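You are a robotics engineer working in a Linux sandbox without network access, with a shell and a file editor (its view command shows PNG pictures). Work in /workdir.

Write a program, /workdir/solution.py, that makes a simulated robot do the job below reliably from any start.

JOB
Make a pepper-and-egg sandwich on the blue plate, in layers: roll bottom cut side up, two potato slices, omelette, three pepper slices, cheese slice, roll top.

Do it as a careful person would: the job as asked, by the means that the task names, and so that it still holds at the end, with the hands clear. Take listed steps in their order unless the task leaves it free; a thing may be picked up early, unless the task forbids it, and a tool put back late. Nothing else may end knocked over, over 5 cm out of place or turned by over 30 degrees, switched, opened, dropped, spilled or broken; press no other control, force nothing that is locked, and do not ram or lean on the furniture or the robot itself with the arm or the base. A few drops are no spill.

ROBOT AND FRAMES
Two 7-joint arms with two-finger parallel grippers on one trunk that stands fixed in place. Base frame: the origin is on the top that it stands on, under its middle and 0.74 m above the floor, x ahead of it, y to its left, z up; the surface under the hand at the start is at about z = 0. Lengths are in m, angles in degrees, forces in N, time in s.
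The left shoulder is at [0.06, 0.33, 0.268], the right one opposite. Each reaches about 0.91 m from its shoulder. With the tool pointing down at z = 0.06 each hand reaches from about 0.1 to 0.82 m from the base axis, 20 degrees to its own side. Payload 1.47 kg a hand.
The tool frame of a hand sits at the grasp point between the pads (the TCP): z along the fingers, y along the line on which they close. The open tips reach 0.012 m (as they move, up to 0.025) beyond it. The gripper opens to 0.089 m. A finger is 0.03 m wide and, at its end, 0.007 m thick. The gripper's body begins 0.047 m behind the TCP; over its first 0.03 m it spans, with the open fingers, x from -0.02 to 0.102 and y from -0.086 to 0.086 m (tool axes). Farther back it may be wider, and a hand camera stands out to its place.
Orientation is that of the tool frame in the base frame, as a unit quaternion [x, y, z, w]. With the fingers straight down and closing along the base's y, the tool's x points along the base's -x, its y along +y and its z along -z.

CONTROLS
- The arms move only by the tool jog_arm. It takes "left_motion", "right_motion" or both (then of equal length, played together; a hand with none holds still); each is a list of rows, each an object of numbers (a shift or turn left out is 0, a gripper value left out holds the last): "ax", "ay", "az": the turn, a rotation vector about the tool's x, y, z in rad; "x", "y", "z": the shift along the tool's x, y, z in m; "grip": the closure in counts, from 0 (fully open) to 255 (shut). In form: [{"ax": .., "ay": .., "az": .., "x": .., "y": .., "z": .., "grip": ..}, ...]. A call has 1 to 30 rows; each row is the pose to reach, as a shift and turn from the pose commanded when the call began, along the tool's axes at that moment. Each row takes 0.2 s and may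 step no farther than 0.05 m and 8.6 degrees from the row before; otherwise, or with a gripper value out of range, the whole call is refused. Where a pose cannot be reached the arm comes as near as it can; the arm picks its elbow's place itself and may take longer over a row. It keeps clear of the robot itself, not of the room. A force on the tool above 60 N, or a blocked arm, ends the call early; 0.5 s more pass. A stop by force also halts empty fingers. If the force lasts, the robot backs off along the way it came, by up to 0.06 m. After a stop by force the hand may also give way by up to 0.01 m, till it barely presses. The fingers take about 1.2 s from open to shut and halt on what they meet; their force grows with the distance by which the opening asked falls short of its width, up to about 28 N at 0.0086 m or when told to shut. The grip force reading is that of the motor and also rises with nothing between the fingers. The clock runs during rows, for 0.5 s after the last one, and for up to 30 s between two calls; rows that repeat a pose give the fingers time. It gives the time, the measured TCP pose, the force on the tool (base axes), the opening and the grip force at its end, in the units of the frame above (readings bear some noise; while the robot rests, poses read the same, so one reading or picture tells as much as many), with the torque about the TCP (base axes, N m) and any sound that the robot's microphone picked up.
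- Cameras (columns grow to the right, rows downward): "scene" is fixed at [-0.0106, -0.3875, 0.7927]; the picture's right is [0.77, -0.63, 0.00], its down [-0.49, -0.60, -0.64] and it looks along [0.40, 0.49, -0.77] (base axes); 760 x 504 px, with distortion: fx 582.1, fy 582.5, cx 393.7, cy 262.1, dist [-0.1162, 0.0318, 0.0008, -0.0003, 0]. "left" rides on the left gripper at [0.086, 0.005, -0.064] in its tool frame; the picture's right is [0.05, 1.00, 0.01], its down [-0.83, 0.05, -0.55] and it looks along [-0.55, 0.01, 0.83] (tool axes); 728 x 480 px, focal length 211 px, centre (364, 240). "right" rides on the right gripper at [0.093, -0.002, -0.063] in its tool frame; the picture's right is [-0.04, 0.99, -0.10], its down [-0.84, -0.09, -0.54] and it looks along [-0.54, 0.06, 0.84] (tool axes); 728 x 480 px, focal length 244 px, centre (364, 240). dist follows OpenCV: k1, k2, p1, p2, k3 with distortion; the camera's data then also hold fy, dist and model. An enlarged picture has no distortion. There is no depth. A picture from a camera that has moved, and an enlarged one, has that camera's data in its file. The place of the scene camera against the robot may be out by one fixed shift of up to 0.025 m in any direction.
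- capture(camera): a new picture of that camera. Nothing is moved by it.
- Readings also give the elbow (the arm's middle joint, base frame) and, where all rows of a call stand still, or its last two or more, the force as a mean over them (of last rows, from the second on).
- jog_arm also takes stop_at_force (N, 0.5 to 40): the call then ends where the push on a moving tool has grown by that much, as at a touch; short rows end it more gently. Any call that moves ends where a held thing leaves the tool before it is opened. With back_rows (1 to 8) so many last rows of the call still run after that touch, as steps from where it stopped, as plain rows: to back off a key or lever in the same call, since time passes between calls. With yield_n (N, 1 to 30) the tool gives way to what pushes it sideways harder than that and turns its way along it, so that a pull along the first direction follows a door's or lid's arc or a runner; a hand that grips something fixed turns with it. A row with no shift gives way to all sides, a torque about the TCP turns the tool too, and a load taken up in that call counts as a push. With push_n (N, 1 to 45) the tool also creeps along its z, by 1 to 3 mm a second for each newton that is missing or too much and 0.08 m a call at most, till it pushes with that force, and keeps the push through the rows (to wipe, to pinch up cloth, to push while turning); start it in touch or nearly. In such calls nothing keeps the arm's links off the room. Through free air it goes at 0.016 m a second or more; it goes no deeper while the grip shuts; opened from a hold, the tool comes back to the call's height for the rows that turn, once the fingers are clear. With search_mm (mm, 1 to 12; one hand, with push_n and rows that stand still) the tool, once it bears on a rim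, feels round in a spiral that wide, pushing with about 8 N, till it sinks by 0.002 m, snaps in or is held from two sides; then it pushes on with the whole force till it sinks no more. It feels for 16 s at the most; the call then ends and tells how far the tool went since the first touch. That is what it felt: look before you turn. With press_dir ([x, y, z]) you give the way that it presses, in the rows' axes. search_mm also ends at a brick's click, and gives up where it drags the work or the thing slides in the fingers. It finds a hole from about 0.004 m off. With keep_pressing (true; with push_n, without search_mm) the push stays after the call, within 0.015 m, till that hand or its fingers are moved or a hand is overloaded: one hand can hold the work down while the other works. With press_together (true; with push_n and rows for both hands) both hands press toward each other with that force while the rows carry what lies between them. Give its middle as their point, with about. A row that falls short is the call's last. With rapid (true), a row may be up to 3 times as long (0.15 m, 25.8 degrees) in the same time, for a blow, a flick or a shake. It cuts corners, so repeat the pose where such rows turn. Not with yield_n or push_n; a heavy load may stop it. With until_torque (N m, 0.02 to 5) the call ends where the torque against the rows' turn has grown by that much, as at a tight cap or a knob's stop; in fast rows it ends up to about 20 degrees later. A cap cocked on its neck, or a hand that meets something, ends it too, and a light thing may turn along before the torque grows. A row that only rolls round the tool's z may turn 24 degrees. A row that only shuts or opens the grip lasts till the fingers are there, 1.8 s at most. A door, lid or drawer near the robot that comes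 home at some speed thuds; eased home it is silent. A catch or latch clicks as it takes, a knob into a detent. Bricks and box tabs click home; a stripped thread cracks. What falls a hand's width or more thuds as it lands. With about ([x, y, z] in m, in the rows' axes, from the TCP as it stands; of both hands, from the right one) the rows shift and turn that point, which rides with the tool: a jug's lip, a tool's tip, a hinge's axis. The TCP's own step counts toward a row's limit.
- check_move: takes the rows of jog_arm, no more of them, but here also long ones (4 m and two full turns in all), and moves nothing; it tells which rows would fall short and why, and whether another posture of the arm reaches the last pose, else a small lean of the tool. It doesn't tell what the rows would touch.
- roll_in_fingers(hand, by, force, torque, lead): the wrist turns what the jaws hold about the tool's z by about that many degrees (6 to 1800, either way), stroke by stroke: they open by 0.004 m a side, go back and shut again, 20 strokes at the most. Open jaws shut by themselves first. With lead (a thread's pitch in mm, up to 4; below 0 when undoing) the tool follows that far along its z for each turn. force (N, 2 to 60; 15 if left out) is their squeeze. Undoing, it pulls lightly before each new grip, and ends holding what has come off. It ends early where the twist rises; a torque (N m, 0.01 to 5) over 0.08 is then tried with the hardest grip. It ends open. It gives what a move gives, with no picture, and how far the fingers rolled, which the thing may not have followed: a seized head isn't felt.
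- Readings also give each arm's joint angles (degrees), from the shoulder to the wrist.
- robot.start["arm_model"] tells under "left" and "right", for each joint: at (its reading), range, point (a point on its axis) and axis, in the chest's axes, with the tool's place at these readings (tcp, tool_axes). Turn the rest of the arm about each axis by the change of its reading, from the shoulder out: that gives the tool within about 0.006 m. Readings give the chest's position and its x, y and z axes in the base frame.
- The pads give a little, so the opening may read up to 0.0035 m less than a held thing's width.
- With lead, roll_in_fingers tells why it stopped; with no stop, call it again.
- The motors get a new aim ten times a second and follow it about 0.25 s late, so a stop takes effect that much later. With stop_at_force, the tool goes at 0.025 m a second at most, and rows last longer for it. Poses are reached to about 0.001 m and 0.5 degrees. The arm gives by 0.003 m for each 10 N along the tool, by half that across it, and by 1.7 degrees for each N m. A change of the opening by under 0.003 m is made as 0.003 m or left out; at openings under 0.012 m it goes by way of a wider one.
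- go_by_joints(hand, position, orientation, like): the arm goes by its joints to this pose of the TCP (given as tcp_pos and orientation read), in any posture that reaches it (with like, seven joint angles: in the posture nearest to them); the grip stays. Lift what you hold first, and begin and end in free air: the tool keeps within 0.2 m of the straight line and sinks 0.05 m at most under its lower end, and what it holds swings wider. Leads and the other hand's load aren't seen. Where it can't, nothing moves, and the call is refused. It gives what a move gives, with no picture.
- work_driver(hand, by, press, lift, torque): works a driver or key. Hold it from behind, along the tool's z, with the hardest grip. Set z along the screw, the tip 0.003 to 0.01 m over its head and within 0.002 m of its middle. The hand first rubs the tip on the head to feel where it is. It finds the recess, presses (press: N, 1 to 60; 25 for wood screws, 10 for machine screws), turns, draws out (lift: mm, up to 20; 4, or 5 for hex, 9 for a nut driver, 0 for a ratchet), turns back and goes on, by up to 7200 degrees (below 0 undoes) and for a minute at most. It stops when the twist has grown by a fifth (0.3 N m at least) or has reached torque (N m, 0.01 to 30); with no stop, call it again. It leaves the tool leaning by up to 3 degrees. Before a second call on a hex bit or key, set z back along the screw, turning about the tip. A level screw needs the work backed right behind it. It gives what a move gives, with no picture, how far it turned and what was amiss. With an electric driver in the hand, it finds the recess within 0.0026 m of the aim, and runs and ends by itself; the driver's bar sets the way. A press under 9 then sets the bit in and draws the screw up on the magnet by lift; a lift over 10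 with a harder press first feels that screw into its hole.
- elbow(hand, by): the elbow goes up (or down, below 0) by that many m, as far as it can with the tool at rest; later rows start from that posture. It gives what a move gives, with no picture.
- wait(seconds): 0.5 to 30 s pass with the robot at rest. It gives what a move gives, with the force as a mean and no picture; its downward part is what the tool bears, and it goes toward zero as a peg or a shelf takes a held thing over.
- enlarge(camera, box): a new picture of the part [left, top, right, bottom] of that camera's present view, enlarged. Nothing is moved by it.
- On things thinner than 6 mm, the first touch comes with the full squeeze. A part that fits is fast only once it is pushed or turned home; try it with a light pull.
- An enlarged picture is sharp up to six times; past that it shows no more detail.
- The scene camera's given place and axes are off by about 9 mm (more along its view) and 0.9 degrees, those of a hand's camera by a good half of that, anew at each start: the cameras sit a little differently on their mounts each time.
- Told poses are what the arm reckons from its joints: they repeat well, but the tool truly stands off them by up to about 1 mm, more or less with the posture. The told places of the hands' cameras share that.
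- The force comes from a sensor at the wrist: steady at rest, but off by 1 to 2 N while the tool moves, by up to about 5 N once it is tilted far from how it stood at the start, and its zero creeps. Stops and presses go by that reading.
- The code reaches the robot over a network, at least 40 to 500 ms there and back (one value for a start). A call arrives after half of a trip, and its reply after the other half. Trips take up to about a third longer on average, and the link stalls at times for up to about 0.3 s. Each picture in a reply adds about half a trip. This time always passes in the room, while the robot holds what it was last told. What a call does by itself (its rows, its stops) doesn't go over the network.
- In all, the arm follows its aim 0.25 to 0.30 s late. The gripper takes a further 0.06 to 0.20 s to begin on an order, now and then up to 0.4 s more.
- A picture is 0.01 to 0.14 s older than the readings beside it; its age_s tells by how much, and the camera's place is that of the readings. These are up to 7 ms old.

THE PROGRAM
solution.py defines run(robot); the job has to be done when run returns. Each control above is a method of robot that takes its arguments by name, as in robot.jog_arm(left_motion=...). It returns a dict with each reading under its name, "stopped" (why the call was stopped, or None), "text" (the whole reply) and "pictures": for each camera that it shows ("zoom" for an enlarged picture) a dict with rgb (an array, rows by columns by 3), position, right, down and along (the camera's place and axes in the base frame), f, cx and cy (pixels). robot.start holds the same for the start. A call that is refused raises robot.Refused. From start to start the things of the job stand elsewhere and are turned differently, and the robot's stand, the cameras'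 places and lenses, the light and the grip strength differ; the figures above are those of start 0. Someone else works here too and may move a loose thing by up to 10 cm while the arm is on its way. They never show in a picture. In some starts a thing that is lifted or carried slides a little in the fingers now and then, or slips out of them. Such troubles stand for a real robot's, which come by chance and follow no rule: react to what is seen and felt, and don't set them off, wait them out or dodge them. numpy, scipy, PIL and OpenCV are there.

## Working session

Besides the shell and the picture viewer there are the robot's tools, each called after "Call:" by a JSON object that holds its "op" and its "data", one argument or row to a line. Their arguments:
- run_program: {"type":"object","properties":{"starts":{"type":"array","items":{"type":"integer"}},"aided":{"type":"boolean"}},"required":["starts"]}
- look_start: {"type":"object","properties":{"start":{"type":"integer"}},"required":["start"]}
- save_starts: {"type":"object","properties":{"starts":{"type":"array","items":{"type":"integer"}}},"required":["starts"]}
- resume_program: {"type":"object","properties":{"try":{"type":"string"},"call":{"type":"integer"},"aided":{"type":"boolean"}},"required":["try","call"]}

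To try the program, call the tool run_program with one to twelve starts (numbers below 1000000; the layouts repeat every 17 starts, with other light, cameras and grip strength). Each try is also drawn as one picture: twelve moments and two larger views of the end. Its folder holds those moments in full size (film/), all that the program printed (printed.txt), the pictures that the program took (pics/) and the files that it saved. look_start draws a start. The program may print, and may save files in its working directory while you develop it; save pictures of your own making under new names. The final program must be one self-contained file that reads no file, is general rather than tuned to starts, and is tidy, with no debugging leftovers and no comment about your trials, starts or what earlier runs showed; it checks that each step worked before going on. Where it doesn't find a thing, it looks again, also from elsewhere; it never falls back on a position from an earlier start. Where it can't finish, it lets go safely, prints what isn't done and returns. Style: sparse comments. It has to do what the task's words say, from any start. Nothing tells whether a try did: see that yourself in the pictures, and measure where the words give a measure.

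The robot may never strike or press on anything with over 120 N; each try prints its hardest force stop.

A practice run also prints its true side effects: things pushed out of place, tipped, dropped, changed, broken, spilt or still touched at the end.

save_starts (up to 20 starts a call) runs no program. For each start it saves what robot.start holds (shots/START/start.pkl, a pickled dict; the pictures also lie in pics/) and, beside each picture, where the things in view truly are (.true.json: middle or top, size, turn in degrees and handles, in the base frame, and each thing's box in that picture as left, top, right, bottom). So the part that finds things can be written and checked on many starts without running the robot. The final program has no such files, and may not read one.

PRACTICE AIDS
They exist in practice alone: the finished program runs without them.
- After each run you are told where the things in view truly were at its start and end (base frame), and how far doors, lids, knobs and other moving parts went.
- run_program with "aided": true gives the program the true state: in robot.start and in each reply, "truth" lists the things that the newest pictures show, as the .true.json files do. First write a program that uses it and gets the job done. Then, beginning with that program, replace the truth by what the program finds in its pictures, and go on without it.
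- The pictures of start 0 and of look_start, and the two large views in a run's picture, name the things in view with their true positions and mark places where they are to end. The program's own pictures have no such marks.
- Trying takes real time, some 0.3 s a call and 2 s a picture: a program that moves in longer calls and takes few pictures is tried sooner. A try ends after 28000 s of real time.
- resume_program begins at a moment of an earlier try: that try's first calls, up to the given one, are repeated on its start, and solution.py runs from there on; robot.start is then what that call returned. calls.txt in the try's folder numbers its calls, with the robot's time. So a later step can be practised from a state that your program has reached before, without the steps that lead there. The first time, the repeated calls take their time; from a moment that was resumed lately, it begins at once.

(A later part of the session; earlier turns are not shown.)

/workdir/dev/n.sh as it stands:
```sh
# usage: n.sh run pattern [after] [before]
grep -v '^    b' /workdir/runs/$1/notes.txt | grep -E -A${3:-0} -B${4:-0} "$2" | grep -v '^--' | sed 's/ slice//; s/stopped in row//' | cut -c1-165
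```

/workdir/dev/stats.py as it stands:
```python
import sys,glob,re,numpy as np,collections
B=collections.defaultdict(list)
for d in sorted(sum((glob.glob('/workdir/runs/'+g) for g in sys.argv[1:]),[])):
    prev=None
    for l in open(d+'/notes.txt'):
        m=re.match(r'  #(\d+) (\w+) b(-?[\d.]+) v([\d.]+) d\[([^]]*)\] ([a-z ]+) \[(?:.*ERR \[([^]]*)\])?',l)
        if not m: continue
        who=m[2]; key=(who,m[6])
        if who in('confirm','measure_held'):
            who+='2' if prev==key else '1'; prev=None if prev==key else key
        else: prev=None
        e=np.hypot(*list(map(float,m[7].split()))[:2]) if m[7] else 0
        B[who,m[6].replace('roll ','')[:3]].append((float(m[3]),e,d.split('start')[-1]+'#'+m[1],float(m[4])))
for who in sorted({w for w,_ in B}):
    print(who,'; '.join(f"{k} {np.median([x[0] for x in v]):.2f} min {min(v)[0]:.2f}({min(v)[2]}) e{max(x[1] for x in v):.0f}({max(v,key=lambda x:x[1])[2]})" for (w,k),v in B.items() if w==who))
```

```bash
cd /workdir; sed -n 1,420p dev/p2_task.py
```

```text
# ---------------------------------------------------------------- moving

class Setback(Exception):
    """A step did not work, but may on another go."""


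POSTS = np.array([[0.06, 0.33], [0.06, -0.33], [0.03, 0.0]])  # the arms' columns and the mast between them
FAR_LIMIT = 0.6                                               # the hand's camera stays short of the wall
TRAVEL_HEIGHT = 0.15
FINGER_WIDTH, FINGER_THICKNESS = 0.03, 0.0075
UNDERSIDE = np.array([[x, y, -0.047] for x in (-0.02, 0.02, 0.06, 0.102) for y in (-0.07, -0.035, 0, 0.035, 0.07)])


def downward(yaw, pitch=0.0):
    return turn(yaw) @ DOWNWARD @ turn(pitch, "y")


def above(pos, height):
    return np.r_[pos[:2], max(pos[2], height)]


class Hand:
    def __init__(self, robot, side):
        self.robot, self.side, self.reply = robot, side, robot.start
        self.sign = 1 if side == "left" else -1
        self.shoulder = np.array([0.06, 0.33 * self.sign])
        self.asked = self.opening
        picture = robot.capture(camera=side)["pictures"][side]
        axes = Rotation.from_matrix(np.c_[picture["right"], picture["down"], picture["along"]]).as_matrix()
        self.told = Mount(self.rot.T @ (picture["position"] - self.pos), self.rot.T @ axes)
        self.mount = replace(self.told)

    def read(self, name):
        return np.array(self.reply[f"{self.side}_{name}"], float)

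    @property
    def pos(self):
        return self.read("tcp_pos")

    @property
    def rot(self):
        return Rotation.from_quat(self.read("orientation")).as_matrix()

    @property
    def opening(self):
        return float(self.read("gripper_width"))

    @property
    def squeeze(self):
        return float(self.read("gripper_force"))

    @property
    def holds(self):
        return self.asked < OPEN and (self.squeeze > 1.2 or self.opening > self.asked + 0.8 * MM)

    def look(self):
        picture = self.robot.capture(camera=self.side)["pictures"][self.side]
        rot = np.c_[picture["right"], picture["down"], picture["along"]] @ self.told.rot.T
        return View(picture, self.mount, picture["position"] - rot @ self.told.pos, rot, self.opening)

    def ease(self, pos):
        """How far a place lies inside the ring that this hand reaches from above."""
        radius = np.linalg.norm(pos[:2] - self.shoulder)
        return min(radius - 0.2, 0.71 - radius, 0.06)

    def bearing(self, pos):
        dx, dy = pos[:2] - self.shoulder
        return np.degrees(np.arctan2(dy, dx))

    def wrist(self, pos, rot):
        """About where the last joint stands in that pose, with the elbow up."""
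        yaw = np.degrees(np.arctan2(-rot[1, 0], -rot[0, 0]))
        return self.sign * (yaw - self.bearing(pos)) % 360 - 180

    def awkwardness(self, pos, rot):
        wrist, camera = self.wrist(pos, rot), (pos + 0.12 * rot[:, 0])[:2]
        return (abs(wrist + 70) / 180 + max(abs(wrist) - 160, 0) / 10 + 100 * max(camera[0] - FAR_LIMIT, 0)
                + 60 * max(0.16 - np.linalg.norm(POSTS - camera, axis=1).min(), 0))

    def way(self, pos, rot):
        """A straight way that turns as the wrist allows: the pose at each share of it, and its whole turn."""
        start, start_rot = self.pos, self.rot
        joint = self.read("joint angles")[6]
        wrist = joint + wrap(self.wrist(start, start_rot) - joint, 360)
        goal = (self.wrist(pos, rot) + 200) % 360 - 200
        yaw = self.bearing(pos) - self.bearing(start) + self.sign * (goal - wrist)
        lean = Rotation.from_matrix((turn(yaw) @ start_rot).T @ rot).as_rotvec()
        return (lambda share: (start + share * (pos - start), turn(share * yaw) @ start_rot @ spin(share * lean)),
                abs(yaw) + np.degrees(np.linalg.norm(lean)))

    def row(self, pos, rot):
        values = *(self.rot.T @ (pos - self.pos)), *Rotation.from_matrix(self.rot.T @ rot).as_rotvec()
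        return dict(zip(("x", "y", "z", "ax", "ay", "az"), map(float, values)))

    def is_at(self, pos, rot):
        return np.linalg.norm(pos - self.pos) < 0.008 and Rotation.from_matrix(self.rot.T @ rot).magnitude() < 0.05

    def reaches(self, places, rot):
        pose, _ = self.way(places[0], rot)
        rows = [self.row(*pose(share)) for share in (0.25, 0.5, 0.75)] + [self.row(pos, rot) for pos in places]
        return "fall short" not in self.robot.check_move(**{f"{self.side}_motion": rows})["text"]

    def jog(self, rows, **options):
        self.reply = self.robot.jog_arm(**{f"{self.side}_motion": rows}, **options)
        return not self.reply["stopped"]

    def wait(self, seconds=0.6):
        self.reply = self.robot.wait(seconds=seconds)

    def glide(self, pos, rot=None, step=0.04, **options):
        """Goes straight to a pose. False if it was stopped."""
        pos = np.array(pos, float)
        pose, degrees = self.way(pos, self.rot if rot is None else rot)
        rows = max(np.linalg.norm(pos - self.pos) / step, degrees / 7.5)
        if options:
            shares = np.linspace(0, 1, int(rows) + 2)[1:]
        else:
            shares = (1 - np.cos(np.linspace(0, np.pi, int(rows * np.pi / 2) + 3)[1:])) / 2
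        for part in np.array_split(shares, np.ceil(len(shares) / 30)):
            if not self.jog([self.row(*pose(share)) for share in part], **options):
                return False
            if not self.is_at(*pose(part[-1])):
                raise Setback(f"the {self.side} hand does not reach {pos.round(3)}")
        return True

    def move(self, pos, rot=None, step=0.04):
        if not self.glide(pos, rot, step):
            raise Setback(f"the {self.side} hand was {self.reply['stopped']}")

    def raise_elbow(self):
        if abs(self.read("joint angles")[2]) > 25:
            try:
                self.reply = self.robot.elbow(hand=self.side, by=0.3)
            except self.robot.Refused:
                pass

    def rise(self):
        if self.pos[2] < TRAVEL_HEIGHT - 0.02:
            self.move(above(self.pos, TRAVEL_HEIGHT - 0.01), step=0.025)

    def travel(self, pos, rot):
        """Takes the empty hand to a pose by way of free air."""
        self.rise()
        self.raise_elbow()
        try:
            self.move(above(pos, TRAVEL_HEIGHT), rot)
        except Setback:
            self.raise_elbow()
            self.move(above(pos, TRAVEL_HEIGHT), rot)
        self.raise_elbow()
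        if pos[2] < TRAVEL_HEIGHT:
            self.move(pos, rot)

    def park(self):
        pos, rot = np.array([0.33, 0.54 * self.sign, 0.27]), downward(110 * self.sign)
        if not self.is_at(pos, rot):
            self.travel(pos, rot)

    def feel(self, pos, force=2.0, step=1.5 * MM):
        """Creeps toward a place; tells whether it touched something on the way."""
        return not self.glide(pos, step=step, stop_at_force=force)

    def set_opening(self, opening):
        self.asked = min(opening, OPEN)
        if not self.jog([{"grip": float(255 * (1 - self.asked / OPEN))}] * 3):
            self.wait(1.0)

    def pinch(self, opening):
        """Closes in one go, since jaws that halt just short of the opening asked drive on hard; then eases off."""
        self.set_opening(opening)
        if not self.holds:
            self.set_opening(opening - 3.5 * MM)
        if self.opening > self.asked + 2.8 * MM:
            self.set_opening(self.opening - 2.1 * MM)
        return self.holds


# ---------------------------------------------------------------- the job

# Each part in its order: what it is, and where it goes along the roll.
PARTS = ((BOTTOM, 0), (POTATO, -0.034), (POTATO, 0.034), (OMELETTE, 0), (PEPPER, 0), (PEPPER, -0.036),
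         (PEPPER, 0.036), (CHEESE, 0), (LID, 0))
WANTED = Counter([PLATE, GRIDDLE, *(kind for kind, _ in PARTS)])
WORK_AREA = ((0.09, 0.68), (-0.52, 0.47))
SURVEY = (((0.39, 0.12, 0.30), 0, 22), ((0.37, 0.0, 0.27), 90, 0),
          ((0.37, 0.13, 0.27), 170, 12), ((0.36, 0.20, 0.22), 255, 10))  # for the left hand; mirrored for the right
SURE = 0.55
FLOOR = 4 * MM  # of the plate, over its foot
RIMS = {GRIDDLE: 4 * MM, PLATE: 15 * MM}
PINCH = {BOTTOM: 14.3 * MM, POTATO: 3.8 * MM, OMELETTE: 3.8 * MM, PEPPER: 4.1 * MM, CHEESE: 3.2 * MM,
         LID: 13.7 * MM}  # how far under its seen width the jaws are sent
GRIP_ANGLES = {POTATO: {0: 0, 90: 4 * MM, 25: 6 * MM, -25: 6 * MM, 55: 8 * MM, -55: 8 * MM},
               PEPPER: {0: 0, 90: 7 * MM}}  # each with the room that it has to win


@dataclass
class Grip:
    merit: float
    manner: tuple
    foot: np.ndarray  # on the thing's underside, midway between the fingers
    rot: np.ndarray
    width: float
    opening: float

    def tcp(self, rot, height, opening):
        """Where the TCP is when the finger tips stand that high over the thing's underside."""
        up = -self.rot[:, 2]
        return self.foot + up * (height + abs(rot[:, 0] @ up) * FINGER_WIDTH / 2) - rot[:, 2] * tip_reach(opening)


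def coincide(a, b):
    """Whether two finds are one and the same thing."""
    alike = 0.7 < a.size[0] / b.size[0] < 1.4 and (a.kind is b.kind or PEPPER not in (a.kind, b.kind))
    return alike and a.distance([b.pos])[0] < 0 and b.distance([a.pos])[0] < 0


class Cook:
    def __init__(self, robot):
        self.hands = [Hand(robot, "right"), Hand(robot, "left")]
        self.hand = self.hands[0]
        self.things = []
        self.laid = {}
        self.plate = None
        self.board = 0.0
        self.tried = Counter()
        self.doubts = 0

    @property
    def stack(self):
        return [self.laid[part] for part in sorted(self.laid)]

    @property
    def top_layer(self):
        return [thing for thing in self.stack if thing.kind is self.stack[-1].kind]

    def known(self, kind):
        return [thing for thing in self.things if thing.kind is kind]

    def use(self, hand):
        for other in self.hands:
            if other is not hand:
                other.park()
        self.hand = hand

    def hands_for(self, pos):
        return sorted(self.hands, key=lambda hand: -hand.ease(pos) - 0.01 * hand.sign * pos[1]
                      - 0.001 * (hand is self.hand))

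    # -------- finding things

    def survey_views(self, shift):
        views = []
        for hand in self.hands:
            self.use(hand)
            hand.park()
            for pos, yaw, pitch in SURVEY:
                hand.travel((pos + np.array(shift)) * [1, hand.sign, 1], downward(yaw * hand.sign, pitch))
                views.append(hand.look())
        return views

    def calibrate(self, views):
        """Finds the plate, and from it how the cameras truly sit."""
        mounts = [hand.mount for hand in self.hands]
        for view in views[::len(SURVEY)]:
            for hand in self.hands:
                hand.mount.pos, hand.mount.rot = hand.told.pos, hand.told.rot
            plate = Plan([view], 0.02, WORK_AREA).guesses(PLATE, 1)[0]
            fit([plate], views, [slack((20, 20, 15))], (15, 15, 10, 8, 5, 3, 2, 1, 1), mounts)
            if sum(support(plate, [view])[0] < SURE for view in views) <= 1:
                self.board = plate.foot
                return True
        return False

    def first_survey(self):
        for shift in ((0, 0, 0), (-0.04, 0.02, 0.02), (0.04, -0.04, 0)):
            views = self.survey_views(shift)
            if self.calibrate(views):
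                self.update(views, WORK_AREA)
                things = [thing for thing in self.things if thing.kind is not GRIDDLE]
                fit(things, views, [free_slack(thing) for thing in things], (3, 2, 1.5, 1, 1),
                    [hand.mount for hand in self.hands])
                return
        raise Setback("the blue plate is not to be seen")

    def is_gone(self, thing, views, least=0.8):
        """Whether the views show enough of the thing's place, and not the thing."""
        views = [view.without(self.stack) for view in views] if thing.kind is PLATE else views
        return (support(thing, views)[1] > least
                and refit(thing, views, slack((2, 2, 1), yaw=2, size=0.005), (2, 1.5, 1))[0] < SURE - 0.12)

    def add_finds(self, kinds, views, area):
        found = []
        for kind in kinds:
            heights = [self.board + height for height in {CHEESE: (0.024, 0), PLATE: (0,)}.get(kind, (0.002,))]
            if self.stack and kind not in RIMS:
                heights.append(self.level(kind))
            for height in heights:
                found += search(kind, views, height, area, WANTED[kind] + 4)
        for score, thing in sorted(found, key=lambda pair: -pair[0]):
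            rivals = [other for other in self.things + self.stack if coincide(thing, other)]
            if score > SURE and thing.kind in self.missing() and all(
                    other in self.stack and other.top < thing.pos[2] and belief(other, views) < score for other in rivals):
                self.things.append(thing)

    def missing(self):
        return WANTED - Counter(thing.kind for thing in self.things + self.stack)

    def update(self, views, area):
        """Forgets what has left its place, and searches the area for all that is missing."""
        self.things = [thing for thing in self.things if not self.is_gone(thing, views)]
        if PLATE in self.missing():
            self.add_finds([PLATE], views, area)
        for plate in self.known(PLATE):
            for thing in self.stack:
                swing = turn(wrap(plate.yaw - self.plate.yaw))
                thing.pos = np.r_[plate.pos[:2], self.plate.pos[2]] + swing @ (thing.pos - self.plate.pos)
                thing.rot = swing @ thing.rot
            self.plate = plate
            gone = [thing for thing in self.top_layer if self.is_gone(thing, views)]
            self.add_finds(self.missing(), views, area)
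            gone = [thing for thing in gone if not any(
                other.pos[2] > thing.top and other.distance([thing.pos])[0] < 0.02 for other in self.things)]
            self.laid = {part: thing for part, thing in self.laid.items() if thing not in gone}
            self.add_finds({thing.kind for thing in gone}, views, area)

    def look_around(self, place):
        centre = np.r_[np.clip(place[:2], (0.27, -0.42), (0.48, 0.36)), 0.2]
        if self.hand.ease(centre) < 0.02:
            self.use(self.hands_for(centre)[0])
        views = []
        for wrist in (40, 110, 180):
            self.hand.travel(centre, downward(self.hand.bearing(centre) + self.hand.sign * wrist))
            views.append(self.hand.look())
        self.update(views, [(middle - 0.22, middle + 0.22) for middle in place[:2]])

    def find(self, kind):
        """A loose thing of that kind: one that lies in the way on the plate, else the one with the most room."""
        for shift in ((0.03, 0.08, -0.03), (-0.05, 0.02, -0.04)):
            if not self.known(kind):
                self.update(self.survey_views(shift), WORK_AREA)
        if not self.known(kind):
            raise LookupError(f"no {kind.name} is to be seen")
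        return max(self.known(kind),
                   key=lambda thing: (self.plate.distance([thing.pos])[0] < 0, self.plan_grip(thing).merit))

    def lose(self, thing, place, why):
        if thing in self.things:
            self.things.remove(thing)
        self.hand.rise()
        self.hand.set_opening(OPEN)
        self.look_around(place)
        raise Setback(f"the {thing.kind.name} {why}")

    # -------- picking

    def room(self, thing, points):
        """The least distance from the points to whatever stands round the thing."""
        room = 1.0
        for other in self.things + self.stack:
            if other is not thing and other.top > thing.foot + 3 * MM:
                distance = other.distance(points)
                if other.kind in RIMS and other.distance([thing.pos])[0] < 0:
                    distance = -distance - RIMS[other.kind]
                room = min(room, distance.min())
        return room

    def plan_grip(self, thing):
        finger = np.array([[x * FINGER_WIDTH / 2, y, 0] for x in (-1, 0, 1) for y in (0, FINGER_THICKNESS)])
        grips = []
        for angle, cost in GRIP_ANGLES.get(thing.kind, {0: 0}).items():
            rot = thing.rot @ downward(angle)
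            width = 2 * np.max(thing.ring() @ turn(angle)[:2, 1])
            for shift in (0, -0.009, 0.009):
                foot = thing.pos + rot @ [shift, 0, thing.size[2] / 2]
                rooms = np.array([self.room(thing, foot + side * (finger + [0, width / 2, 0]) @ rot.T)
                                  for side in (-1, 1)])
                gaps = np.clip(rooms / 2, 2.5 * MM, (7, 3.5)[self.tried.total() // 2 % 2] * MM)
                merit = min(*rooms, 12 * MM) - cost - 0.3 * abs(shift) - 4 * MM * self.tried[angle, shift]
                grips.append(Grip(merit, (angle, shift), foot + rot[:, 1] * (gaps[1] - gaps[0]) / 2, rot,
                                  width, width + gaps.sum()))
        return max(grips, key=lambda grip: grip.merit)

    def clashes(self, pos, rot):
        """Whether the gripper's body would meet something in that pose."""
        points = pos + UNDERSIDE @ rot.T
        return any(np.any((thing.distance(points) < 0.008) & (points[:, 2] < thing.top + 4 * MM))
                   for thing in self.things + self.stack)

    def choose_hand(self, grip):
        """Takes a hand that can make the grip; returns the tool's turn against it."""
        poses = [(abs(lean) / 8, turn(flip) @ turn(lean, "y")) for flip in (0, 180) for lean in range(-20, 31, 10)]
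        for hand in self.hands_for(grip.foot):
            self.use(hand)
            hand.rise()
            hand.raise_elbow()
            for _, twist in sorted(poses, key=lambda pose: pose[0] + hand.awkwardness(grip.foot, grip.rot @ pose[1])):
                rot = grip.rot @ twist
                hover, pos = (grip.tcp(rot, height, grip.opening) for height in (0.05, 0))
                if not self.clashes(pos, rot) and hand.reaches([above(hover, TRAVEL_HEIGHT), hover, pos], rot):
                    return twist
        raise Setback(f"no hand reaches {grip.foot.round(3)}")

    def confirm(self, thing, sure):
        """Measures the thing anew from close by."""
        score, seen = refit(thing, [self.hand.look()], slack((4, 4, 0.7), (0.5, 0.5), 4, 0.02), (3, 2, 1.5, 1))
        if score < sure or np.linalg.norm(seen.pos - thing.pos) > 0.007:
            self.lose(thing, thing.pos, "is no longer where it was seen")
        return seen

    def pick(self, thing):
        """Grips the thing; returns its pose in the tool's frame."""
        grip = self.plan_grip(thing)
        twist = self.choose_hand(grip)
        hand, height, rot = self.hand, thing.size[2], grip.rot @ twist
        hand.travel(grip.tcp(rot, height + 0.04, OPEN), rot)
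        seen = self.confirm(thing, SURE - 0.1)
        change = seen.rot @ thing.rot.T
        grip = replace(grip, foot=seen.pos + change @ (grip.foot - thing.pos), rot=change @ grip.rot,
```

```bash
cd /workdir; sed -n '421,$p' dev/p2_task.py; cat dev/p3_dev.py
```

```text
                       width=grip.width * np.sqrt(seen.size[1] / thing.size[1]))
        thing.pos, thing.rot = seen.pos, seen.rot
        self.tried[grip.manner] += 1

        rot, up = grip.rot @ twist, thing.rot[:, 2]
        closed = grip.width - PINCH[thing.kind] + 2.5 * MM
        if thing.kind is CHEESE:
            hand.set_opening(0.025)
            hand.move(grip.tcp(rot, height + 0.008, 0.025), rot, 0.02)
            if not hand.feel(grip.tcp(rot, -2 * MM, 0.025)):
                self.lose(thing, thing.pos, "is not felt where it was seen")
            error = up * ((hand.pos - grip.tcp(rot, height, 0.025)) @ up)
            grip.foot, thing.pos = grip.foot + error, thing.pos + error
            hand.move(hand.pos + up * 0.003)
            hand.set_opening(grip.opening)
            touched = hand.feel(grip.tcp(rot, 0, closed))
        else:
            hand.set_opening(grip.opening)
            hand.move(grip.tcp(rot, height + 0.006, grip.opening), rot, 0.02)
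            touched = hand.feel(grip.tcp(rot, -3.5 * MM, grip.opening), step=2 * MM)
        short = (hand.pos - grip.tcp(rot, 0, grip.opening)) @ up
        if short > (0.4 * height if thing.kind is LID else height - 1.5 * MM):
            self.lose(thing, thing.pos, "has something in the fingers' way")
        spare = 0.6 * MM if thing.kind in (CHEESE, LID) or short > 4 * MM else 2 * MM
        if touched:
            hand.move(hand.pos + up * (tip_reach(closed) - tip_reach(grip.opening) + spare))
        elif thing.kind is not CHEESE:
            hand.move(grip.tcp(rot, spare, closed))
        self.confirm(thing, SURE - 0.25)
        if not hand.pinch(grip.width - PINCH[thing.kind]):
            hand.set_opening(grip.opening)
            self.lose(thing, thing.pos, "was not caught")
        self.things.remove(thing)
        return replace(thing, pos=hand.rot.T @ (thing.pos - hand.pos) * [1, 0, 1], rot=hand.rot.T @ thing.rot)

    # -------- placing

    def in_hand(self, held):
        return replace(held, pos=self.hand.pos + self.hand.rot @ held.pos, rot=self.hand.rot @ held.rot)

    def carry(self, held, pos, rot, step):
        for _ in range(3):
            arrived = self.hand.glide(pos, rot, step)
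            if not (arrived and self.hand.holds):
                self.hand.wait()
            if not self.hand.holds:
                self.lose(held, self.hand.pos, "slipped out of the fingers")
            if arrived:
                return
        raise Setback(f"the {held.kind.name} cannot be carried on")

    def level(self, kind):
        return max([thing.top for thing in self.stack if thing.kind is not kind] + [self.plate.foot + FLOOR])

    def target(self, thing, along):
        """Where that thing is to lie."""
        base = self.laid.get(0, self.plate)
        pos = np.r_[(base.pos + along * base.rot[:, 0])[:2], self.level(thing.kind) + thing.size[2] / 2]
        return lying(thing.kind, pos, base.yaw + 90 * (thing.kind is PEPPER), thing.size)

    def tool_pose(self, held, target, like=None):
        """The tool's pose that lays the thing there: the handier of the two, or the one turned like a given one."""
        rot = target.rot @ held.rot.T
        if held.kind is POTATO:
            rot = turn(wrap(target.yaw - np.degrees(np.arctan2(rot[1, 0], rot[0, 0])))) @ rot
        rot = min((rot, turn(180) @ rot), key=lambda option: self.hand.awkwardness(target.pos, option)
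                  if like is None else -option[:, 0] @ like[:, 0])
        return target.pos - rot @ held.pos, rot

    def measure_held(self, held, view):
        """How the thing sits in the fingers now; it may have slid."""
        hand, thing = self.hand, self.in_hand(held)
        if held.kind in (BOTTOM, LID):
            thing.size = np.array([held.size[0], hand.opening, held.size[2]])
            thing.kind = replace(held.kind, size=tuple(thing.size))
        unmoved, _ = refit(thing, [view], slack((1, 1, 1.5), (1, 1), 2, 0.01), (2, 1.5, 1))
        score, seen = refit(thing, [view], slack((6, 2, 4), (1, 6), 2, 0.005), shifts=(0, -0.012, 0.012))
        if score < max(SURE - 0.1, unmoved + 0.06):
            return held
        return replace(held, pos=hand.rot.T @ (seen.pos - hand.pos), rot=hand.rot.T @ seen.rot)

    def bring(self, held, pos, rot):
        """Carries the thing over a place, clear of all that stands about."""
        thing = self.in_hand(held)
        height = self.hand.pos[2] - thing.to_base(thing.corners(SLAB))[:, 2].min() + 0.018 + max(
            self.board + 0.025, *(other.top for other in self.things + self.stack))
        if self.hand.pos[2] < height - 0.004:
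            self.carry(held, above(self.hand.pos, height), None, 0.015)
        self.carry(held, above(pos, self.hand.pos[2]), rot, 0.035)

    def lay(self, held, pos, rot):
        """Sets the thing down by touch and lets go; returns where it was left."""
        hand = self.hand
        self.bring(held, pos, rot)
        self.carry(held, pos + UP * 0.009, rot, 0.01)
        hand.feel(pos - UP * 0.007, 1.8, 1.2 * MM)
        thing = self.in_hand(held)
        hand.glide(hand.pos + UP * 0.6 * MM)
        hand.set_opening(max(hand.opening, held.size[1]) + 0.008)
        hand.move(hand.pos + UP * 0.065, step=0.015)
        hand.set_opening(OPEN)
        return thing

    def place(self, held, target):
        """Halts beside the sandwich, where both it and the held thing show well, and then lays the thing on it."""
        hand, origin = self.hand, (self.hand.pos, self.hand.rot)
        pos, rot = self.tool_pose(held, target)
        beside = max((pos + side * 0.075 * self.plate.rot[:, 1] for side in (-1, 1)),
                     key=lambda place: 20 * hand.ease(place) - hand.awkwardness(place, rot) + 2 * place[0])
        try:
            self.bring(held, beside, rot)
            view = hand.look()
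            held = self.measure_held(held, view)
            views = [view.without([self.in_hand(held)])]
            if self.doubts < 2 and any(self.is_gone(thing, views, 0.45) for thing in [self.plate] + self.top_layer):
                self.doubts += 1
                raise Setback("the sandwich is not as it was left")
            return self.lay(held, *self.tool_pose(held, target, rot))
        except (Setback, hand.robot.Refused):
            if hand.holds:
                self.lay(held, *origin)
                self.look_around((origin[0] + target.pos) / 2)
            raise

    def check(self, thing, target):
        """Looks how the thing has come to lie; returns it if that will do."""
        thing = lying(thing.kind, np.r_[thing.pos[:2], target.pos[2]], thing.yaw, thing.size)
        score, thing = refit(thing, [self.hand.look()], slack((5, 5, 1), (1, 1), 5, 0.005),
                             shifts=np.array([0, -0.12, 0.12]) * thing.size[0])
        if score < SURE - 0.1:
            self.lose(thing, target.pos, "is not seen where it was laid")
        if np.linalg.norm((thing.pos - target.pos)[:2]) > 0.008 + 0.002 * self.tried.total():
            self.lose(thing, target.pos, "lies askew")
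        return thing

    def add(self, part):
        kind, along = PARTS[part]
        self.find(PLATE)
        held = self.pick(self.find(kind))
        target = self.target(held, along)
        self.laid[part] = self.check(self.place(held, target), target)
        self.tried.clear()
        self.doubts = 0

    def to_do(self):
        return [part for part in range(len(PARTS)) if part not in self.laid]

    def build(self):
        setbacks = Counter()
        self.first_survey()
        while self.to_do():
            part = self.to_do()[0]
            try:
                self.add(part)
            except Setback as setback:
                setbacks[part] += 1
                if setbacks[part] == 8:
                    raise
                print(f"Trying again: {setback}.")


def run(robot):
    cook = Cook(robot)
    try:
        cook.build()
    except (Setback, LookupError, robot.Refused) as setback:
        print(f"Not finished: {setback}. Still to be laid: {', '.join(PARTS[part][0].name for part in cook.to_do())}.")
    cook.hand.park()


# ---- dev logging
import pickle, sys
LOG=[]; TRUTH=[]; TXT=[]
def note(*a): TXT.append(' '.join(map(str,a)))
def mm(v): return '['+' '.join(f'{x*1000:.1f}' for x in v)+']'
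TN={'pepper slice':'roasted pepper slice','blue plate':'blue oval plate','griddle':'black griddle'}
def err(t):
    c=[u for u in TRUTH if u['name']==TN.get(t.kind.name,t.kind.name)]
    s=f'{t.kind.name} {mm(t.pos)} y{t.yaw:.0f} t{t.tilt:.0f} s{mm(t.size[:2])}'
    if not c: return s
    u=min(c,key=lambda u:np.linalg.norm(u['centre']-t.pos))
    return s+f" ERR {mm(t.pos-u['centre'])} y{wrap(t.yaw-u['yaw']):.0f} t{t.tilt-u['tilt']:.0f}"
_look=Hand.look
def look(self):
    class Rb:
        def capture(_,camera):
            r=robot.capture(camera=camera); p=dict(r['pictures'][camera]); p['rgb']=cv2.imencode('.png',p['rgb'])[1]
            TRUTH[:]=[t for t in r.get('truth',[]) if 'size' in t]
            LOG.append(dict(tag=tag,side=camera,pic=p,pos=self.pos,quat=self.read('orientation'),w=self.opening,truth=list(TRUTH),mount=(self.mount.pos,self.mount.rot),fits=[]))
            return r
    tag=sys._getframe(1).f_code.co_name.replace('survey_views','survey')
    robot=self.robot; self.robot=Rb()
    try: v=_look(self)
    finally: self.robot=robot
    v.index=len(LOG)-1
    return v
Hand.look=look
_belief=belief
_refit=refit
def refit(t0,views,*a,**k):
    b,t=_refit(t0,views,*a,**k); who=sys._getframe(1).f_code.co_name
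    if who not in('search','update','<listcomp>','<lambda>','<genexpr>') and len(views)==1:
        note(f'  #{views[-1].index} {who} b{b:.2f} v{support(t,views)[1]:.1f} d{mm((t.pos-t0.pos)@t0.rot)}',err(t)); LOG[views[-1].index]['fits'].append((t.kind.name,t.pos,t.rot,t.size))
    return b,t
def wrapm(cls,name,after):
    f=getattr(cls,name)
    def g(self,*a,**k):
        r=f(self,*a,**k); after(self,r,*a,**k); return r
    setattr(cls,name,g)
def state(h): return f"t{h.reply['time']} {mm(h.pos)} w{h.opening*1000:.1f}/{h.asked*1000:.1f} g{h.squeeze} Fz{h.read('force')[2]}"
wrapm(Hand,'feel',lambda s,r,pos,*a,**k:note('  feel',r,'left',mm(s.pos-pos),state(s)))
wrapm(Hand,'set_opening',lambda s,r,w:sys._getframe(2).f_code.co_name=='pinch' and note('    close',state(s)))
wrapm(Cook,'choose_hand',lambda s,r,g:note(f'GRIP {s.hand.side} {g.manner} merit {g.merit*1000:.1f} gaps {(g.opening-g.width)*1000:.1f} lean {np.degrees(np.arcsin(-r[2,0])):.0f}'))
wrapm(Hand,'pinch',lambda s,r,w,*a:note(f'  pinch {w*1000:.1f}',r,state(s),s.side,s.read('joint angles').round().astype(int)))
wrapm(Hand,'jog',lambda s,r,rows,**k:(not r and not k) and note('  STOP',s.reply['stopped'][:75],state(s)))
wrapm(Cook,'carry',lambda s,r,h,pos,*a:note('  carry',mm(s.hand.pos-pos),state(s.hand)))
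def upd(s,r,views,*a,**k):
    note('update',[v.index for v in views])
    TRUTH[:]=sum((LOG[v.index]['truth'] for v in views),[])
    for t in s.things+s.stack:
        note(f'    b{_belief(t,views):.2f}','S' if t in s.stack else '',err(t))
        for v in views: LOG[v.index]['fits'].append((t.kind.name,t.pos,t.rot,t.size))
wrapm(Cook,'update',upd)
_print=print
def print(*a): note('PRINT',*a); _print(*a)
_run=run
def run(robot):
    try: _run(robot)
    finally:
        pickle.dump(LOG,open('log.pkl','wb')); open('notes.txt','w').write('\n'.join(TXT)+'\n')


_build=Cook.build
def build(self):
    try: _build(self)
    finally:
        note('END'); [note('   S',err(t)) for t in self.stack]
Cook.build=build
```

```bash
cd /workdir; bash dev/n.sh 023_start22 'PRINT' 3 14; echo; cat runs/023_start22/printed.txt; ls runs/023_start22
```

```text
    close t491.5 [271.6 159.8 47.7] w49.7/46.7 g6.5 Fz0.5
    close t493.1 [271.6 159.8 47.7] w49.7/47.6 g6.5 Fz0.5
  pinch 46.7 True t493.1 [271.6 159.8 47.7] w49.7/47.6 g6.5 Fz0.5 left [ 14 -18  30 168  19  28 -39]
  carry [0.0 0.1 -0.6] t495.5 [271.6 159.9 97.9] w49.7/47.6 g6.6 Fz-0.3
  carry [1.3 1.4 -0.5] t499.2 [386.7 -67.5 97.4] w49.7/47.6 g6.4 Fz0.0
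  #38 measure_held b0.80 v0.8 d[-0.2 -0.3 -0.2] cheese [386.9 -67.9 76.4] y76 t0 s[125.1 49.9] ERR [-0.1 0.1 -0.6] y0 t0
  #38 measure_held b0.83 v0.8 d[-1.7 -0.3 0.0] cheese [386.6 -69.4 76.6] y76 t0 s[125.2 49.8] ERR [-0.4 -1.4 -0.4] y0 t0
  #38 is_gone b0.60 v0.9 d[1.1 -0.3 -0.1] pepper [311.3 -50.7 51.7] y167 t0 s[61.3 19.1] ERR [1.3 0.3 -2.3] y1 t0
  #38 is_gone b0.67 v1.0 d[1.6 -0.1 -0.5] pepper [304.5 -85.8 51.9] y166 t1 s[60.4 19.0] ERR [-0.5 0.2 -2.1] y-0 t1
  #38 is_gone b0.30 v0.6 d[1.3 0.3 0.3] pepper [321.3 -15.7 52.3] y166 t1 s[60.2 18.8] ERR [0.3 0.3 -1.7] y-0 t1
  carry [0.4 0.5 0.6] t503.7 [272.0 160.3 98.0] w49.7/47.6 g6.4 Fz-0.1
  carry [0.6 -0.6 -0.3] t506.4 [272.2 159.2 56.4] w49.7/47.6 g6.3 Fz0.0
  feel True left [0.2 -0.1 7.1] t509.4 [271.8 159.7 47.8] w49.7/47.6 g6.4 Fz0.5
update [39, 40, 41]
PRINT Trying again: the sandwich is not as it was left.
GRIP left (0, -0.009) merit 9.3 gaps 14.0 lean -0
  #42 confirm b0.86 v1.0 d[0.1 -0.4 -0.0] cheese [271.9 159.6 26.5] y116 t0 s[124.4 49.8] ERR [-0.1 0.6 -0.5] y-0 t0
  feel True left [0.7 -0.6 7.1] t552.2 [268.7 167.2 54.3] w24.8/25.0 g0.1 Fz0.7
    close t561.5 [267.8 168.1 47.0] w49.7/46.6 g6.1 Fz0.4
    close t563.1 [267.8 168.1 47.0] w49.7/47.6 g5.9 Fz0.3
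  pinch 46.6 True t563.1 [267.8 168.1 47.0] w49.7/47.6 g5.9 Fz0.3 left [ 32 -18   7 170   4  27 -29]
  carry [-0.3 -0.2 -0.3] t565.6 [267.5 167.9 97.6] w49.7/47.6 g5.7 Fz-0.2
  carry [-0.4 0.0 1.3] t569.2 [387.2 -59.8 98.9] w49.7/47.6 g6.3 Fz-0.3
  #44 measure_held b0.87 v0.8 d[-0.1 -0.4 -1.2] cheese [385.5 -69.2 77.3] y76 t1 s[125.2 49.5] ERR [0.5 -0.2 0.3] y-0 t-1
  #44 measure_held b0.87 v0.8 d[0.0 -0.4 -2.2] cheese [385.5 -69.1 76.4] y76 t2 s[124.9 49.8] ERR [0.5 -0.1 -0.6] y-0 t-0
  #44 is_gone b0.68 v1.0 d[2.7 -0.3 -0.6] pepper [309.6 -50.2 51.2] y166 t0 s[61.2 19.1] ERR [-0.4 0.8 -2.8] y-0 t0
  #44 is_gone b0.69 v1.0 d[1.6 -0.4 -0.5] pepper [304.6 -85.5 51.9] y165 t1 s[60.4 19.0] ERR [-0.4 0.5 -2.1] y-1 t1
  #44 is_gone b0.43 v0.6 d[1.5 0.2 0.3] pepper [321.1 -15.6 52.4] y166 t1 s[60.2 18.8] ERR [0.1 0.4 -1.6] y-0 t1
  carry [0.0 0.2 0.7] t573.8 [267.8 168.3 99.6] w49.7/47.6 g5.8 Fz-0.4
  carry [0.4 -0.2 0.1] t576.5 [268.2 167.9 56.1] w49.7/47.6 g5.9 Fz-0.2
  feel True left [-0.2 0.0 10.7] t578.8 [267.6 168.1 50.7] w49.7/47.6 g6.3 Fz-0.1
update [45, 46, 47]
PRINT Trying again: the sandwich is not as it was left.
GRIP left (0, 0.009) merit 9.3 gaps 7.0 lean -0
  #48 confirm b0.83 v1.0 d[0.2 -0.1 -0.1] cheese [272.5 159.3 26.8] y116 t0 s[124.3 49.6] ERR [-0.5 0.3 -0.2] y0 t0
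  feel True left [0.8 -0.7 7.2] t620.8 [277.2 150.6 54.7] w25.2/25.0 g0.0 Fz1.0

Trying again: the sandwich is not as it was left.
Trying again: the sandwich is not as it was left.
calls.txt
film
film.png
log.pkl
notes.txt
pics
printed.txt
solution.py
```

```bash
cd /workdir; python3 dev/stats.py '023*'; cat dev/show.py
```

```text
check bot 0.95 min 0.92(26#11) e1(25#11); pot 0.71 min 0.53(21#15) e3(18#15); ome 0.78 min 0.65(26#23) e3(18#23); pep 0.88 min 0.58(18#31) e5(26#27); che 0.76 min 0.67(26#59) e1(19#43); top 0.81 min 0.70(18#43) e4(24#60)
confirm1 bot 0.94 min 0.90(29#8) e2(21#8); pot 0.82 min 0.19(19#16) e76(19#16); ome 0.86 min 0.77(25#20) e2(18#20); pep 0.87 min 0.02(21#29) e71(26#32); che 0.89 min 0.83(22#48) e2(21#45); top 0.82 min 0.65(18#40) e1(24#57)
confirm2 bot 0.88 min 0.84(29#9) e2(18#9); pot 0.81 min 0.69(30#22) e2(22#13); ome 0.83 min 0.68(25#21) e2(25#21); pep 0.81 min 0.35(24#36) e13(24#36); che 0.86 min 0.71(22#49) e2(26#57); top 0.81 min 0.71(18#41) e2(26#61)
is_gone blu 0.92 min 0.58(26#38) e2(24#10); bot 0.91 min 0.83(21#14) e2(29#14); pot 0.79 min 0.53(26#22) e3(24#22); ome 0.85 min 0.71(26#26) e4(26#26); pep 0.72 min 0.21(26#46) e5(26#30); che 0.78 min 0.74(22#54) e2(18#42)
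measure_held1 bot 0.88 min 0.80(29#10) e1(33#10); pot 0.77 min 0.64(30#19) e2(22#14); ome 0.78 min 0.69(19#26) e2(33#22); pep 0.74 min 0.13(21#35) e4(21#39); che 0.82 min 0.55(22#50) e2(24#55); top 0.84 min 0.79(26#62) e2(24#59)
measure_held2 bot 0.87 min 0.80(29#10) e1(33#10); pot 0.81 min 0.70(29#14) e9(22#18); ome 0.79 min 0.69(19#26) e4(26#22); pep 0.76 min 0.26(30#39) e10(30#39); che 0.83 min 0.63(22#50) e13(22#50); top 0.83 min 0.79(26#62) e2(24#59)
import sys; sys.path.insert(0,'/workdir/dev')
from common import *
L=load(sys.argv[1]); V,M=views_of(L); ims=[]
K={k.name:k for k in NAMES.values()}
for k in map(int,sys.argv[4:]):
    v=V[k]; e=L[k]; v.mount=Mount(*e['mount'])
    im=draw(v,[Thing(K[n],p,r,s) for n,p,r,s in e['fits'] if n in K]) if 'raw' not in os.environ else v.raw.copy()
    if 'gamma' in os.environ: im=(255*(im/255.)**0.55).astype(np.uint8)
    cv2.putText(im,f"{k} {e['tag']}",(5,470),0,.8,(255,255,255),2); ims.append(im)
sheet(ims,'/workdir/dev/o.png',int(sys.argv[2]),float(sys.argv[3]))
```

```bash
cd /workdir; bash dev/n.sh 023_start22 '#50' 8 2 | head -40; python3 dev/show.py 023_start22 2 1 38 50 51 54
```

```text
  carry [-0.1 0.0 0.1] t634.0 [276.3 151.2 98.1] w50.0/47.9 g4.4 Fz-0.2
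  carry [-1.0 -0.5 0.1] t637.6 [382.2 -78.2 98.2] w49.7/47.9 g4.6 Fz-0.1
  #50 measure_held b0.55 v0.8 d[-0.5 -0.8 -0.7] cheese [385.2 -70.3 77.0] y75 t1 s[125.3 49.7] ERR [0.2 -1.3 3.0] y-1 t-4
  #50 measure_held b0.63 v0.8 d[-12.2 -0.5 -1.7] cheese [382.1 -81.5 76.1] y75 t2 s[124.9 49.7] ERR [-2.9 -12.5 2.1] y-1 t-3
  carry [-0.1 0.7 0.7] t640.4 [312.6 -47.3 98.9] w49.7/47.9 g5.0 Fz-0.1
  carry [0.2 -0.1 0.3] t642.3 [312.9 -48.1 90.9] w49.7/47.9 g4.2 Fz0.2
  feel True left [0.9 -1.2 11.6] t644.8 [313.6 -49.2 86.2] w48.2/47.9 g1.9 Fz2.2
  #51 check b0.82 v1.0 d[14.0 -1.8 0.9] cheese [318.7 -38.6 60.3] y78 t0 s[124.8 49.9] ERR [0.7 0.4 -0.7] y0 t0
GRIP left (0, 0) merit 12.0 gaps 14.0 lean -0
  #52 confirm b0.73 v1.0 d[-0.2 -0.3 -0.0] roll top [408.8 249.9 15.0] y67 t3 s[158.5 57.0] ERR [0.8 -0.1 0.0] y0 t3
  feel True left [0.9 -0.3 5.6] t669.6 [409.8 249.5 22.0] w72.0/71.3 g0.1 Fz0.3
  #53 confirm b0.80 v1.0 d[-0.2 -0.3 0.1] roll top [409.0 249.6 15.1] y68 t3 s[159.1 57.4] ERR [1.0 -0.4 0.1] y1 t3
```

View /workdir/dev/o.png

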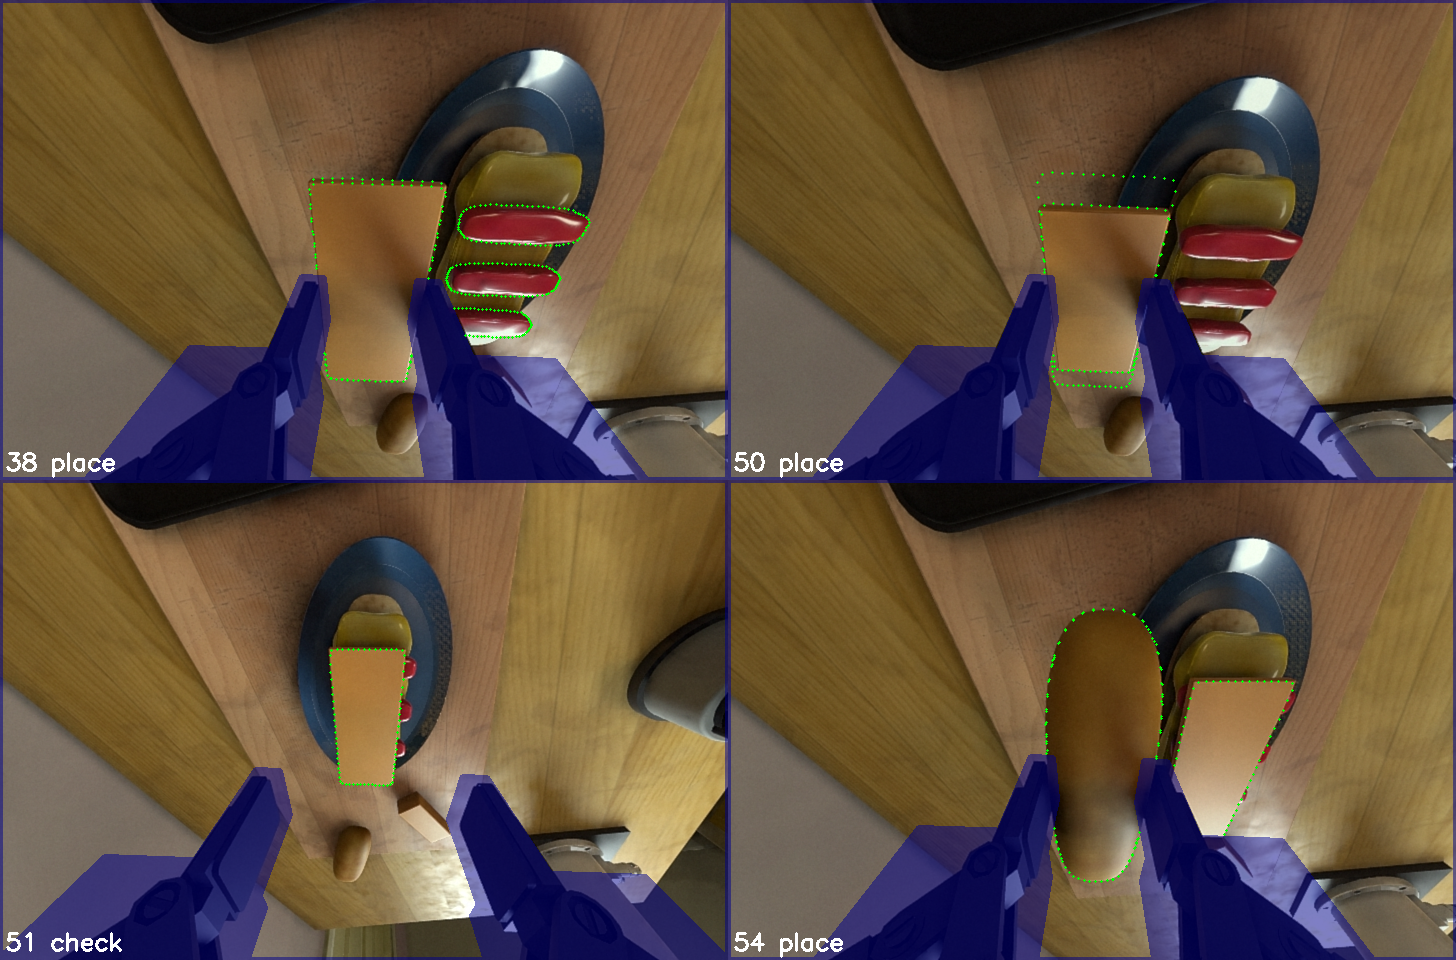

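```bash
cd /workdir; bash dev/n.sh 023_start22 '#48' 9 0 | head -12; echo ---26; bash dev/n.sh 023_start26 'PRINT' 0 11 | grep -v carry; echo ---30;  bash dev/n.sh 023_start30 'PRINT' 9 9 | grep -v carry
```

```text
  #48 confirm b0.83 v1.0 d[0.2 -0.1 -0.1] cheese [272.5 159.3 26.8] y116 t0 s[124.3 49.6] ERR [-0.5 0.3 -0.2] y0 t0
  feel True left [0.8 -0.7 7.2] t620.8 [277.2 150.6 54.7] w25.2/25.0 g0.0 Fz1.0
  feel False left [-0.0 -0.1 -0.3] t626.9 [276.4 151.2 47.3] w57.2/56.7 g0.0 Fz0.3
  #49 confirm b0.71 v0.9 d[0.2 0.3 -0.2] cheese [272.1 159.3 26.8] y116 t0 s[124.7 49.1] ERR [0.1 0.3 -0.2] y0 t0
    close t629.9 [276.4 151.2 47.5] w50.0/46.5 g6.9 Fz0.6
    close t631.5 [276.4 151.2 47.5] w50.0/47.9 g4.9 Fz0.4
  pinch 46.5 True t631.5 [276.4 151.2 47.5] w50.0/47.9 g4.9 Fz0.4 left [ 38 -14   2 167   1  27 -24]
  carry [-0.1 0.0 0.1] t634.0 [276.3 151.2 98.1] w50.0/47.9 g4.4 Fz-0.2
  carry [-1.0 -0.5 0.1] t637.6 [382.2 -78.2 98.2] w49.7/47.9 g4.6 Fz-0.1
  #50 measure_held b0.55 v0.8 d[-0.5 -0.8 -0.7] cheese [385.2 -70.3 77.0] y75 t1 s[125.3 49.7] ERR [0.2 -1.3 3.0] y-1 t-4
---26
  #30 measure_held b0.81 v0.5 d[-0.3 -0.2 -0.8] pepper [440.1 9.9 88.2] y164 t0 s[66.1 20.2] ERR [0.1 -0.1 -0.8] y-1 t0
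  #30 measure_held b0.81 v0.5 d[-1.6 -0.1 -2.1] pepper [441.3 9.4 87.0] y164 t0 s[66.3 20.3] ERR [1.3 -0.6 -2.0] y-1 t0
  #30 is_gone b0.80 v0.7 d[0.8 0.4 0.3] blue plate [357.2 -4.8 17.1] y75 t1 s[227.1 140.0] ERR [0.2 1.2 -0.9] y0 t1
  #30 is_gone b0.71 v1.0 d[1.8 3.4 0.7] pepper [359.9 -16.2 62.5] y165 t0 s[66.0 19.8] ERR [1.9 -4.2 -9.5] y1 t-10
  feel True left [0.7 -0.4 13.6] t320.7 [367.3 27.6 89.6] w19.3/17.2 g5.7 Fz0.3
  #31 check b0.89 v1.0 d[-2.5 -1.3 -0.3] pepper [369.8 28.3 61.0] y165 t0 s[66.4 20.3] ERR [2.8 -0.7 -5.0] y0 t-10
GRIP right (0, 0) merit 12.0 gaps 14.0 lean -0
  #32 confirm b0.03 v1.0 d[-1.6 0.8 0.0] pepper [413.0 -193.0 18.9] y101 t1 s[65.0 20.3] ERR [22.0 67.0 0.9] y-0 t1
update [33, 34, 35]
PRINT Trying again: the pepper is no longer where it was seen.
  pinch 46.8 True t452.8 [300.7 225.6 58.0] w49.6/46.8 g9.1 Fz0.2 left [  34  -21  -12  170   -8   31 -146]
  #46 measure_held b0.76 v0.7 d[-0.4 0.4 -1.3] cheese [428.6 -26.6 86.1] y75 t0 s[125.4 50.0] ERR [-0.4 -0.6 -0.9] y-0 t0
  #46 measure_held b0.76 v0.7 d[-0.3 0.4 -1.7] cheese [428.6 -26.5 85.7] y75 t1 s[125.1 50.2] ERR [-0.4 -0.5 -1.3] y-0 t1
  #46 is_gone b0.48 v0.9 d[2.4 0.8 -0.1] pepper [358.6 -6.1 62.1] y163 t1 s[65.4 18.0] ERR [0.6 -2.1 0.1] y-1 t1
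  #46 is_gone b0.21 v0.6 d[0.0 -0.5 0.1] pepper [370.0 28.7 61.1] y164 t0 s[66.4 20.3] ERR [3.0 -0.3 -0.9] y2 t0
  feel True left [0.7 0.2 7.0] t468.1 [301.4 225.8 58.0] w49.6/46.8 g8.8 Fz0.3
update [47, 48, 49]
PRINT Trying again: the sandwich is not as it was left.
  pinch 46.8 True t510.4 [309.7 227.1 58.8] w49.6/46.8 g9.8 Fz0.3 left [  38  -20  -18  169  -12   31 -144]
  #52 measure_held b0.78 v0.8 d[-0.0 0.0 -1.0] cheese [428.7 -26.3 86.1] y75 t0 s[125.0 50.0] ERR [0.7 -0.3 -0.9] y0 t0
  #52 measure_held b0.78 v0.8 d[0.2 0.0 -1.4] cheese [428.8 -26.1 85.7] y75 t1 s[124.9 50.2] ERR [0.8 -0.1 -1.3] y0 t1
  #52 is_gone b0.55 v1.0 d[2.8 0.4 -0.5] pepper [358.3 -5.7 61.8] y163 t1 s[65.3 17.9] ERR [0.3 -1.7 -0.2] y-1 t1
  #52 is_gone b0.22 v0.7 d[-0.2 -0.7 0.2] pepper [370.2 28.9 61.1] y164 t0 s[66.4 20.3] ERR [3.2 -0.1 -0.9] y2 t0
  feel True left [0.1 -0.7 7.0] t525.9 [309.8 226.4 58.8] w49.6/46.8 g9.9 Fz0.7
update [53, 54, 55]
PRINT Trying again: the sandwich is not as it was left.
---30
GRIP left (0, 0) merit 12.0 gaps 14.0 lean -0
  #8 confirm b0.94 v1.0 d[1.7 0.0 0.1] roll bottom [517.0 212.0 6.6] y107 t1 s[160.8 58.7] ERR [0.0 1.0 -1.4] y-0 t1
  feel True left [0.2 -0.6 17.6] t108.4 [517.1 211.4 30.3] w72.7/72.5 g0.1 Fz0.2
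  #9 confirm b0.93 v1.0 d[-0.1 -0.2 0.0] roll bottom [517.2 212.0 6.7] y107 t1 s[160.8 58.7] ERR [0.2 1.0 -1.3] y-0 t1
  STOP  2 (left hand): the held thing left the tool; the commanded p t111.8 [517.2 211.5 38.4] w42.8/44.3 g0.8 Fz3.0
    close t113.5 [517.2 211.5 38.3] w42.8/44.3 g0.7 Fz2.5
    close t115.0 [517.7 211.5 38.6] w40.9/40.8 g0.0 Fz2.9
  pinch 44.3 False t115.0 [517.7 211.5 38.6] w40.9/40.8 g0.0 Fz2.9 left [ 13  18   2 129  -2  32 -57]
update [10, 11, 12]
PRINT Trying again: the roll bottom was not caught.
GRIP left (0, -0.009) merit 9.3 gaps 14.0 lean -0
  #13 confirm b0.95 v1.0 d[-0.2 -0.3 -0.1] roll bottom [527.0 212.9 8.5] y107 t0 s[158.3 57.8] ERR [-0.0 -1.1 0.5] y-0 t0
  feel True left [0.1 0.1 7.0] t146.9 [524.5 221.6 21.6] w72.7/72.3 g0.1 Fz0.5
  #14 confirm b0.94 v1.0 d[0.4 -0.3 -0.3] roll bottom [527.1 213.3 8.2] y107 t0 s[158.3 57.7] ERR [0.1 -0.7 0.2] y-0 t0
    close t150.5 [525.6 221.4 31.0] w46.8/43.8 g5.3 Fz3.6
    close t151.8 [525.6 221.4 31.0] w46.8/44.7 g5.8 Fz3.7
  pinch 43.8 True t151.8 [525.6 221.4 31.0] w46.8/44.7 g5.8 Fz3.7 left [  6  21   7 127  -5  33 -56]
```

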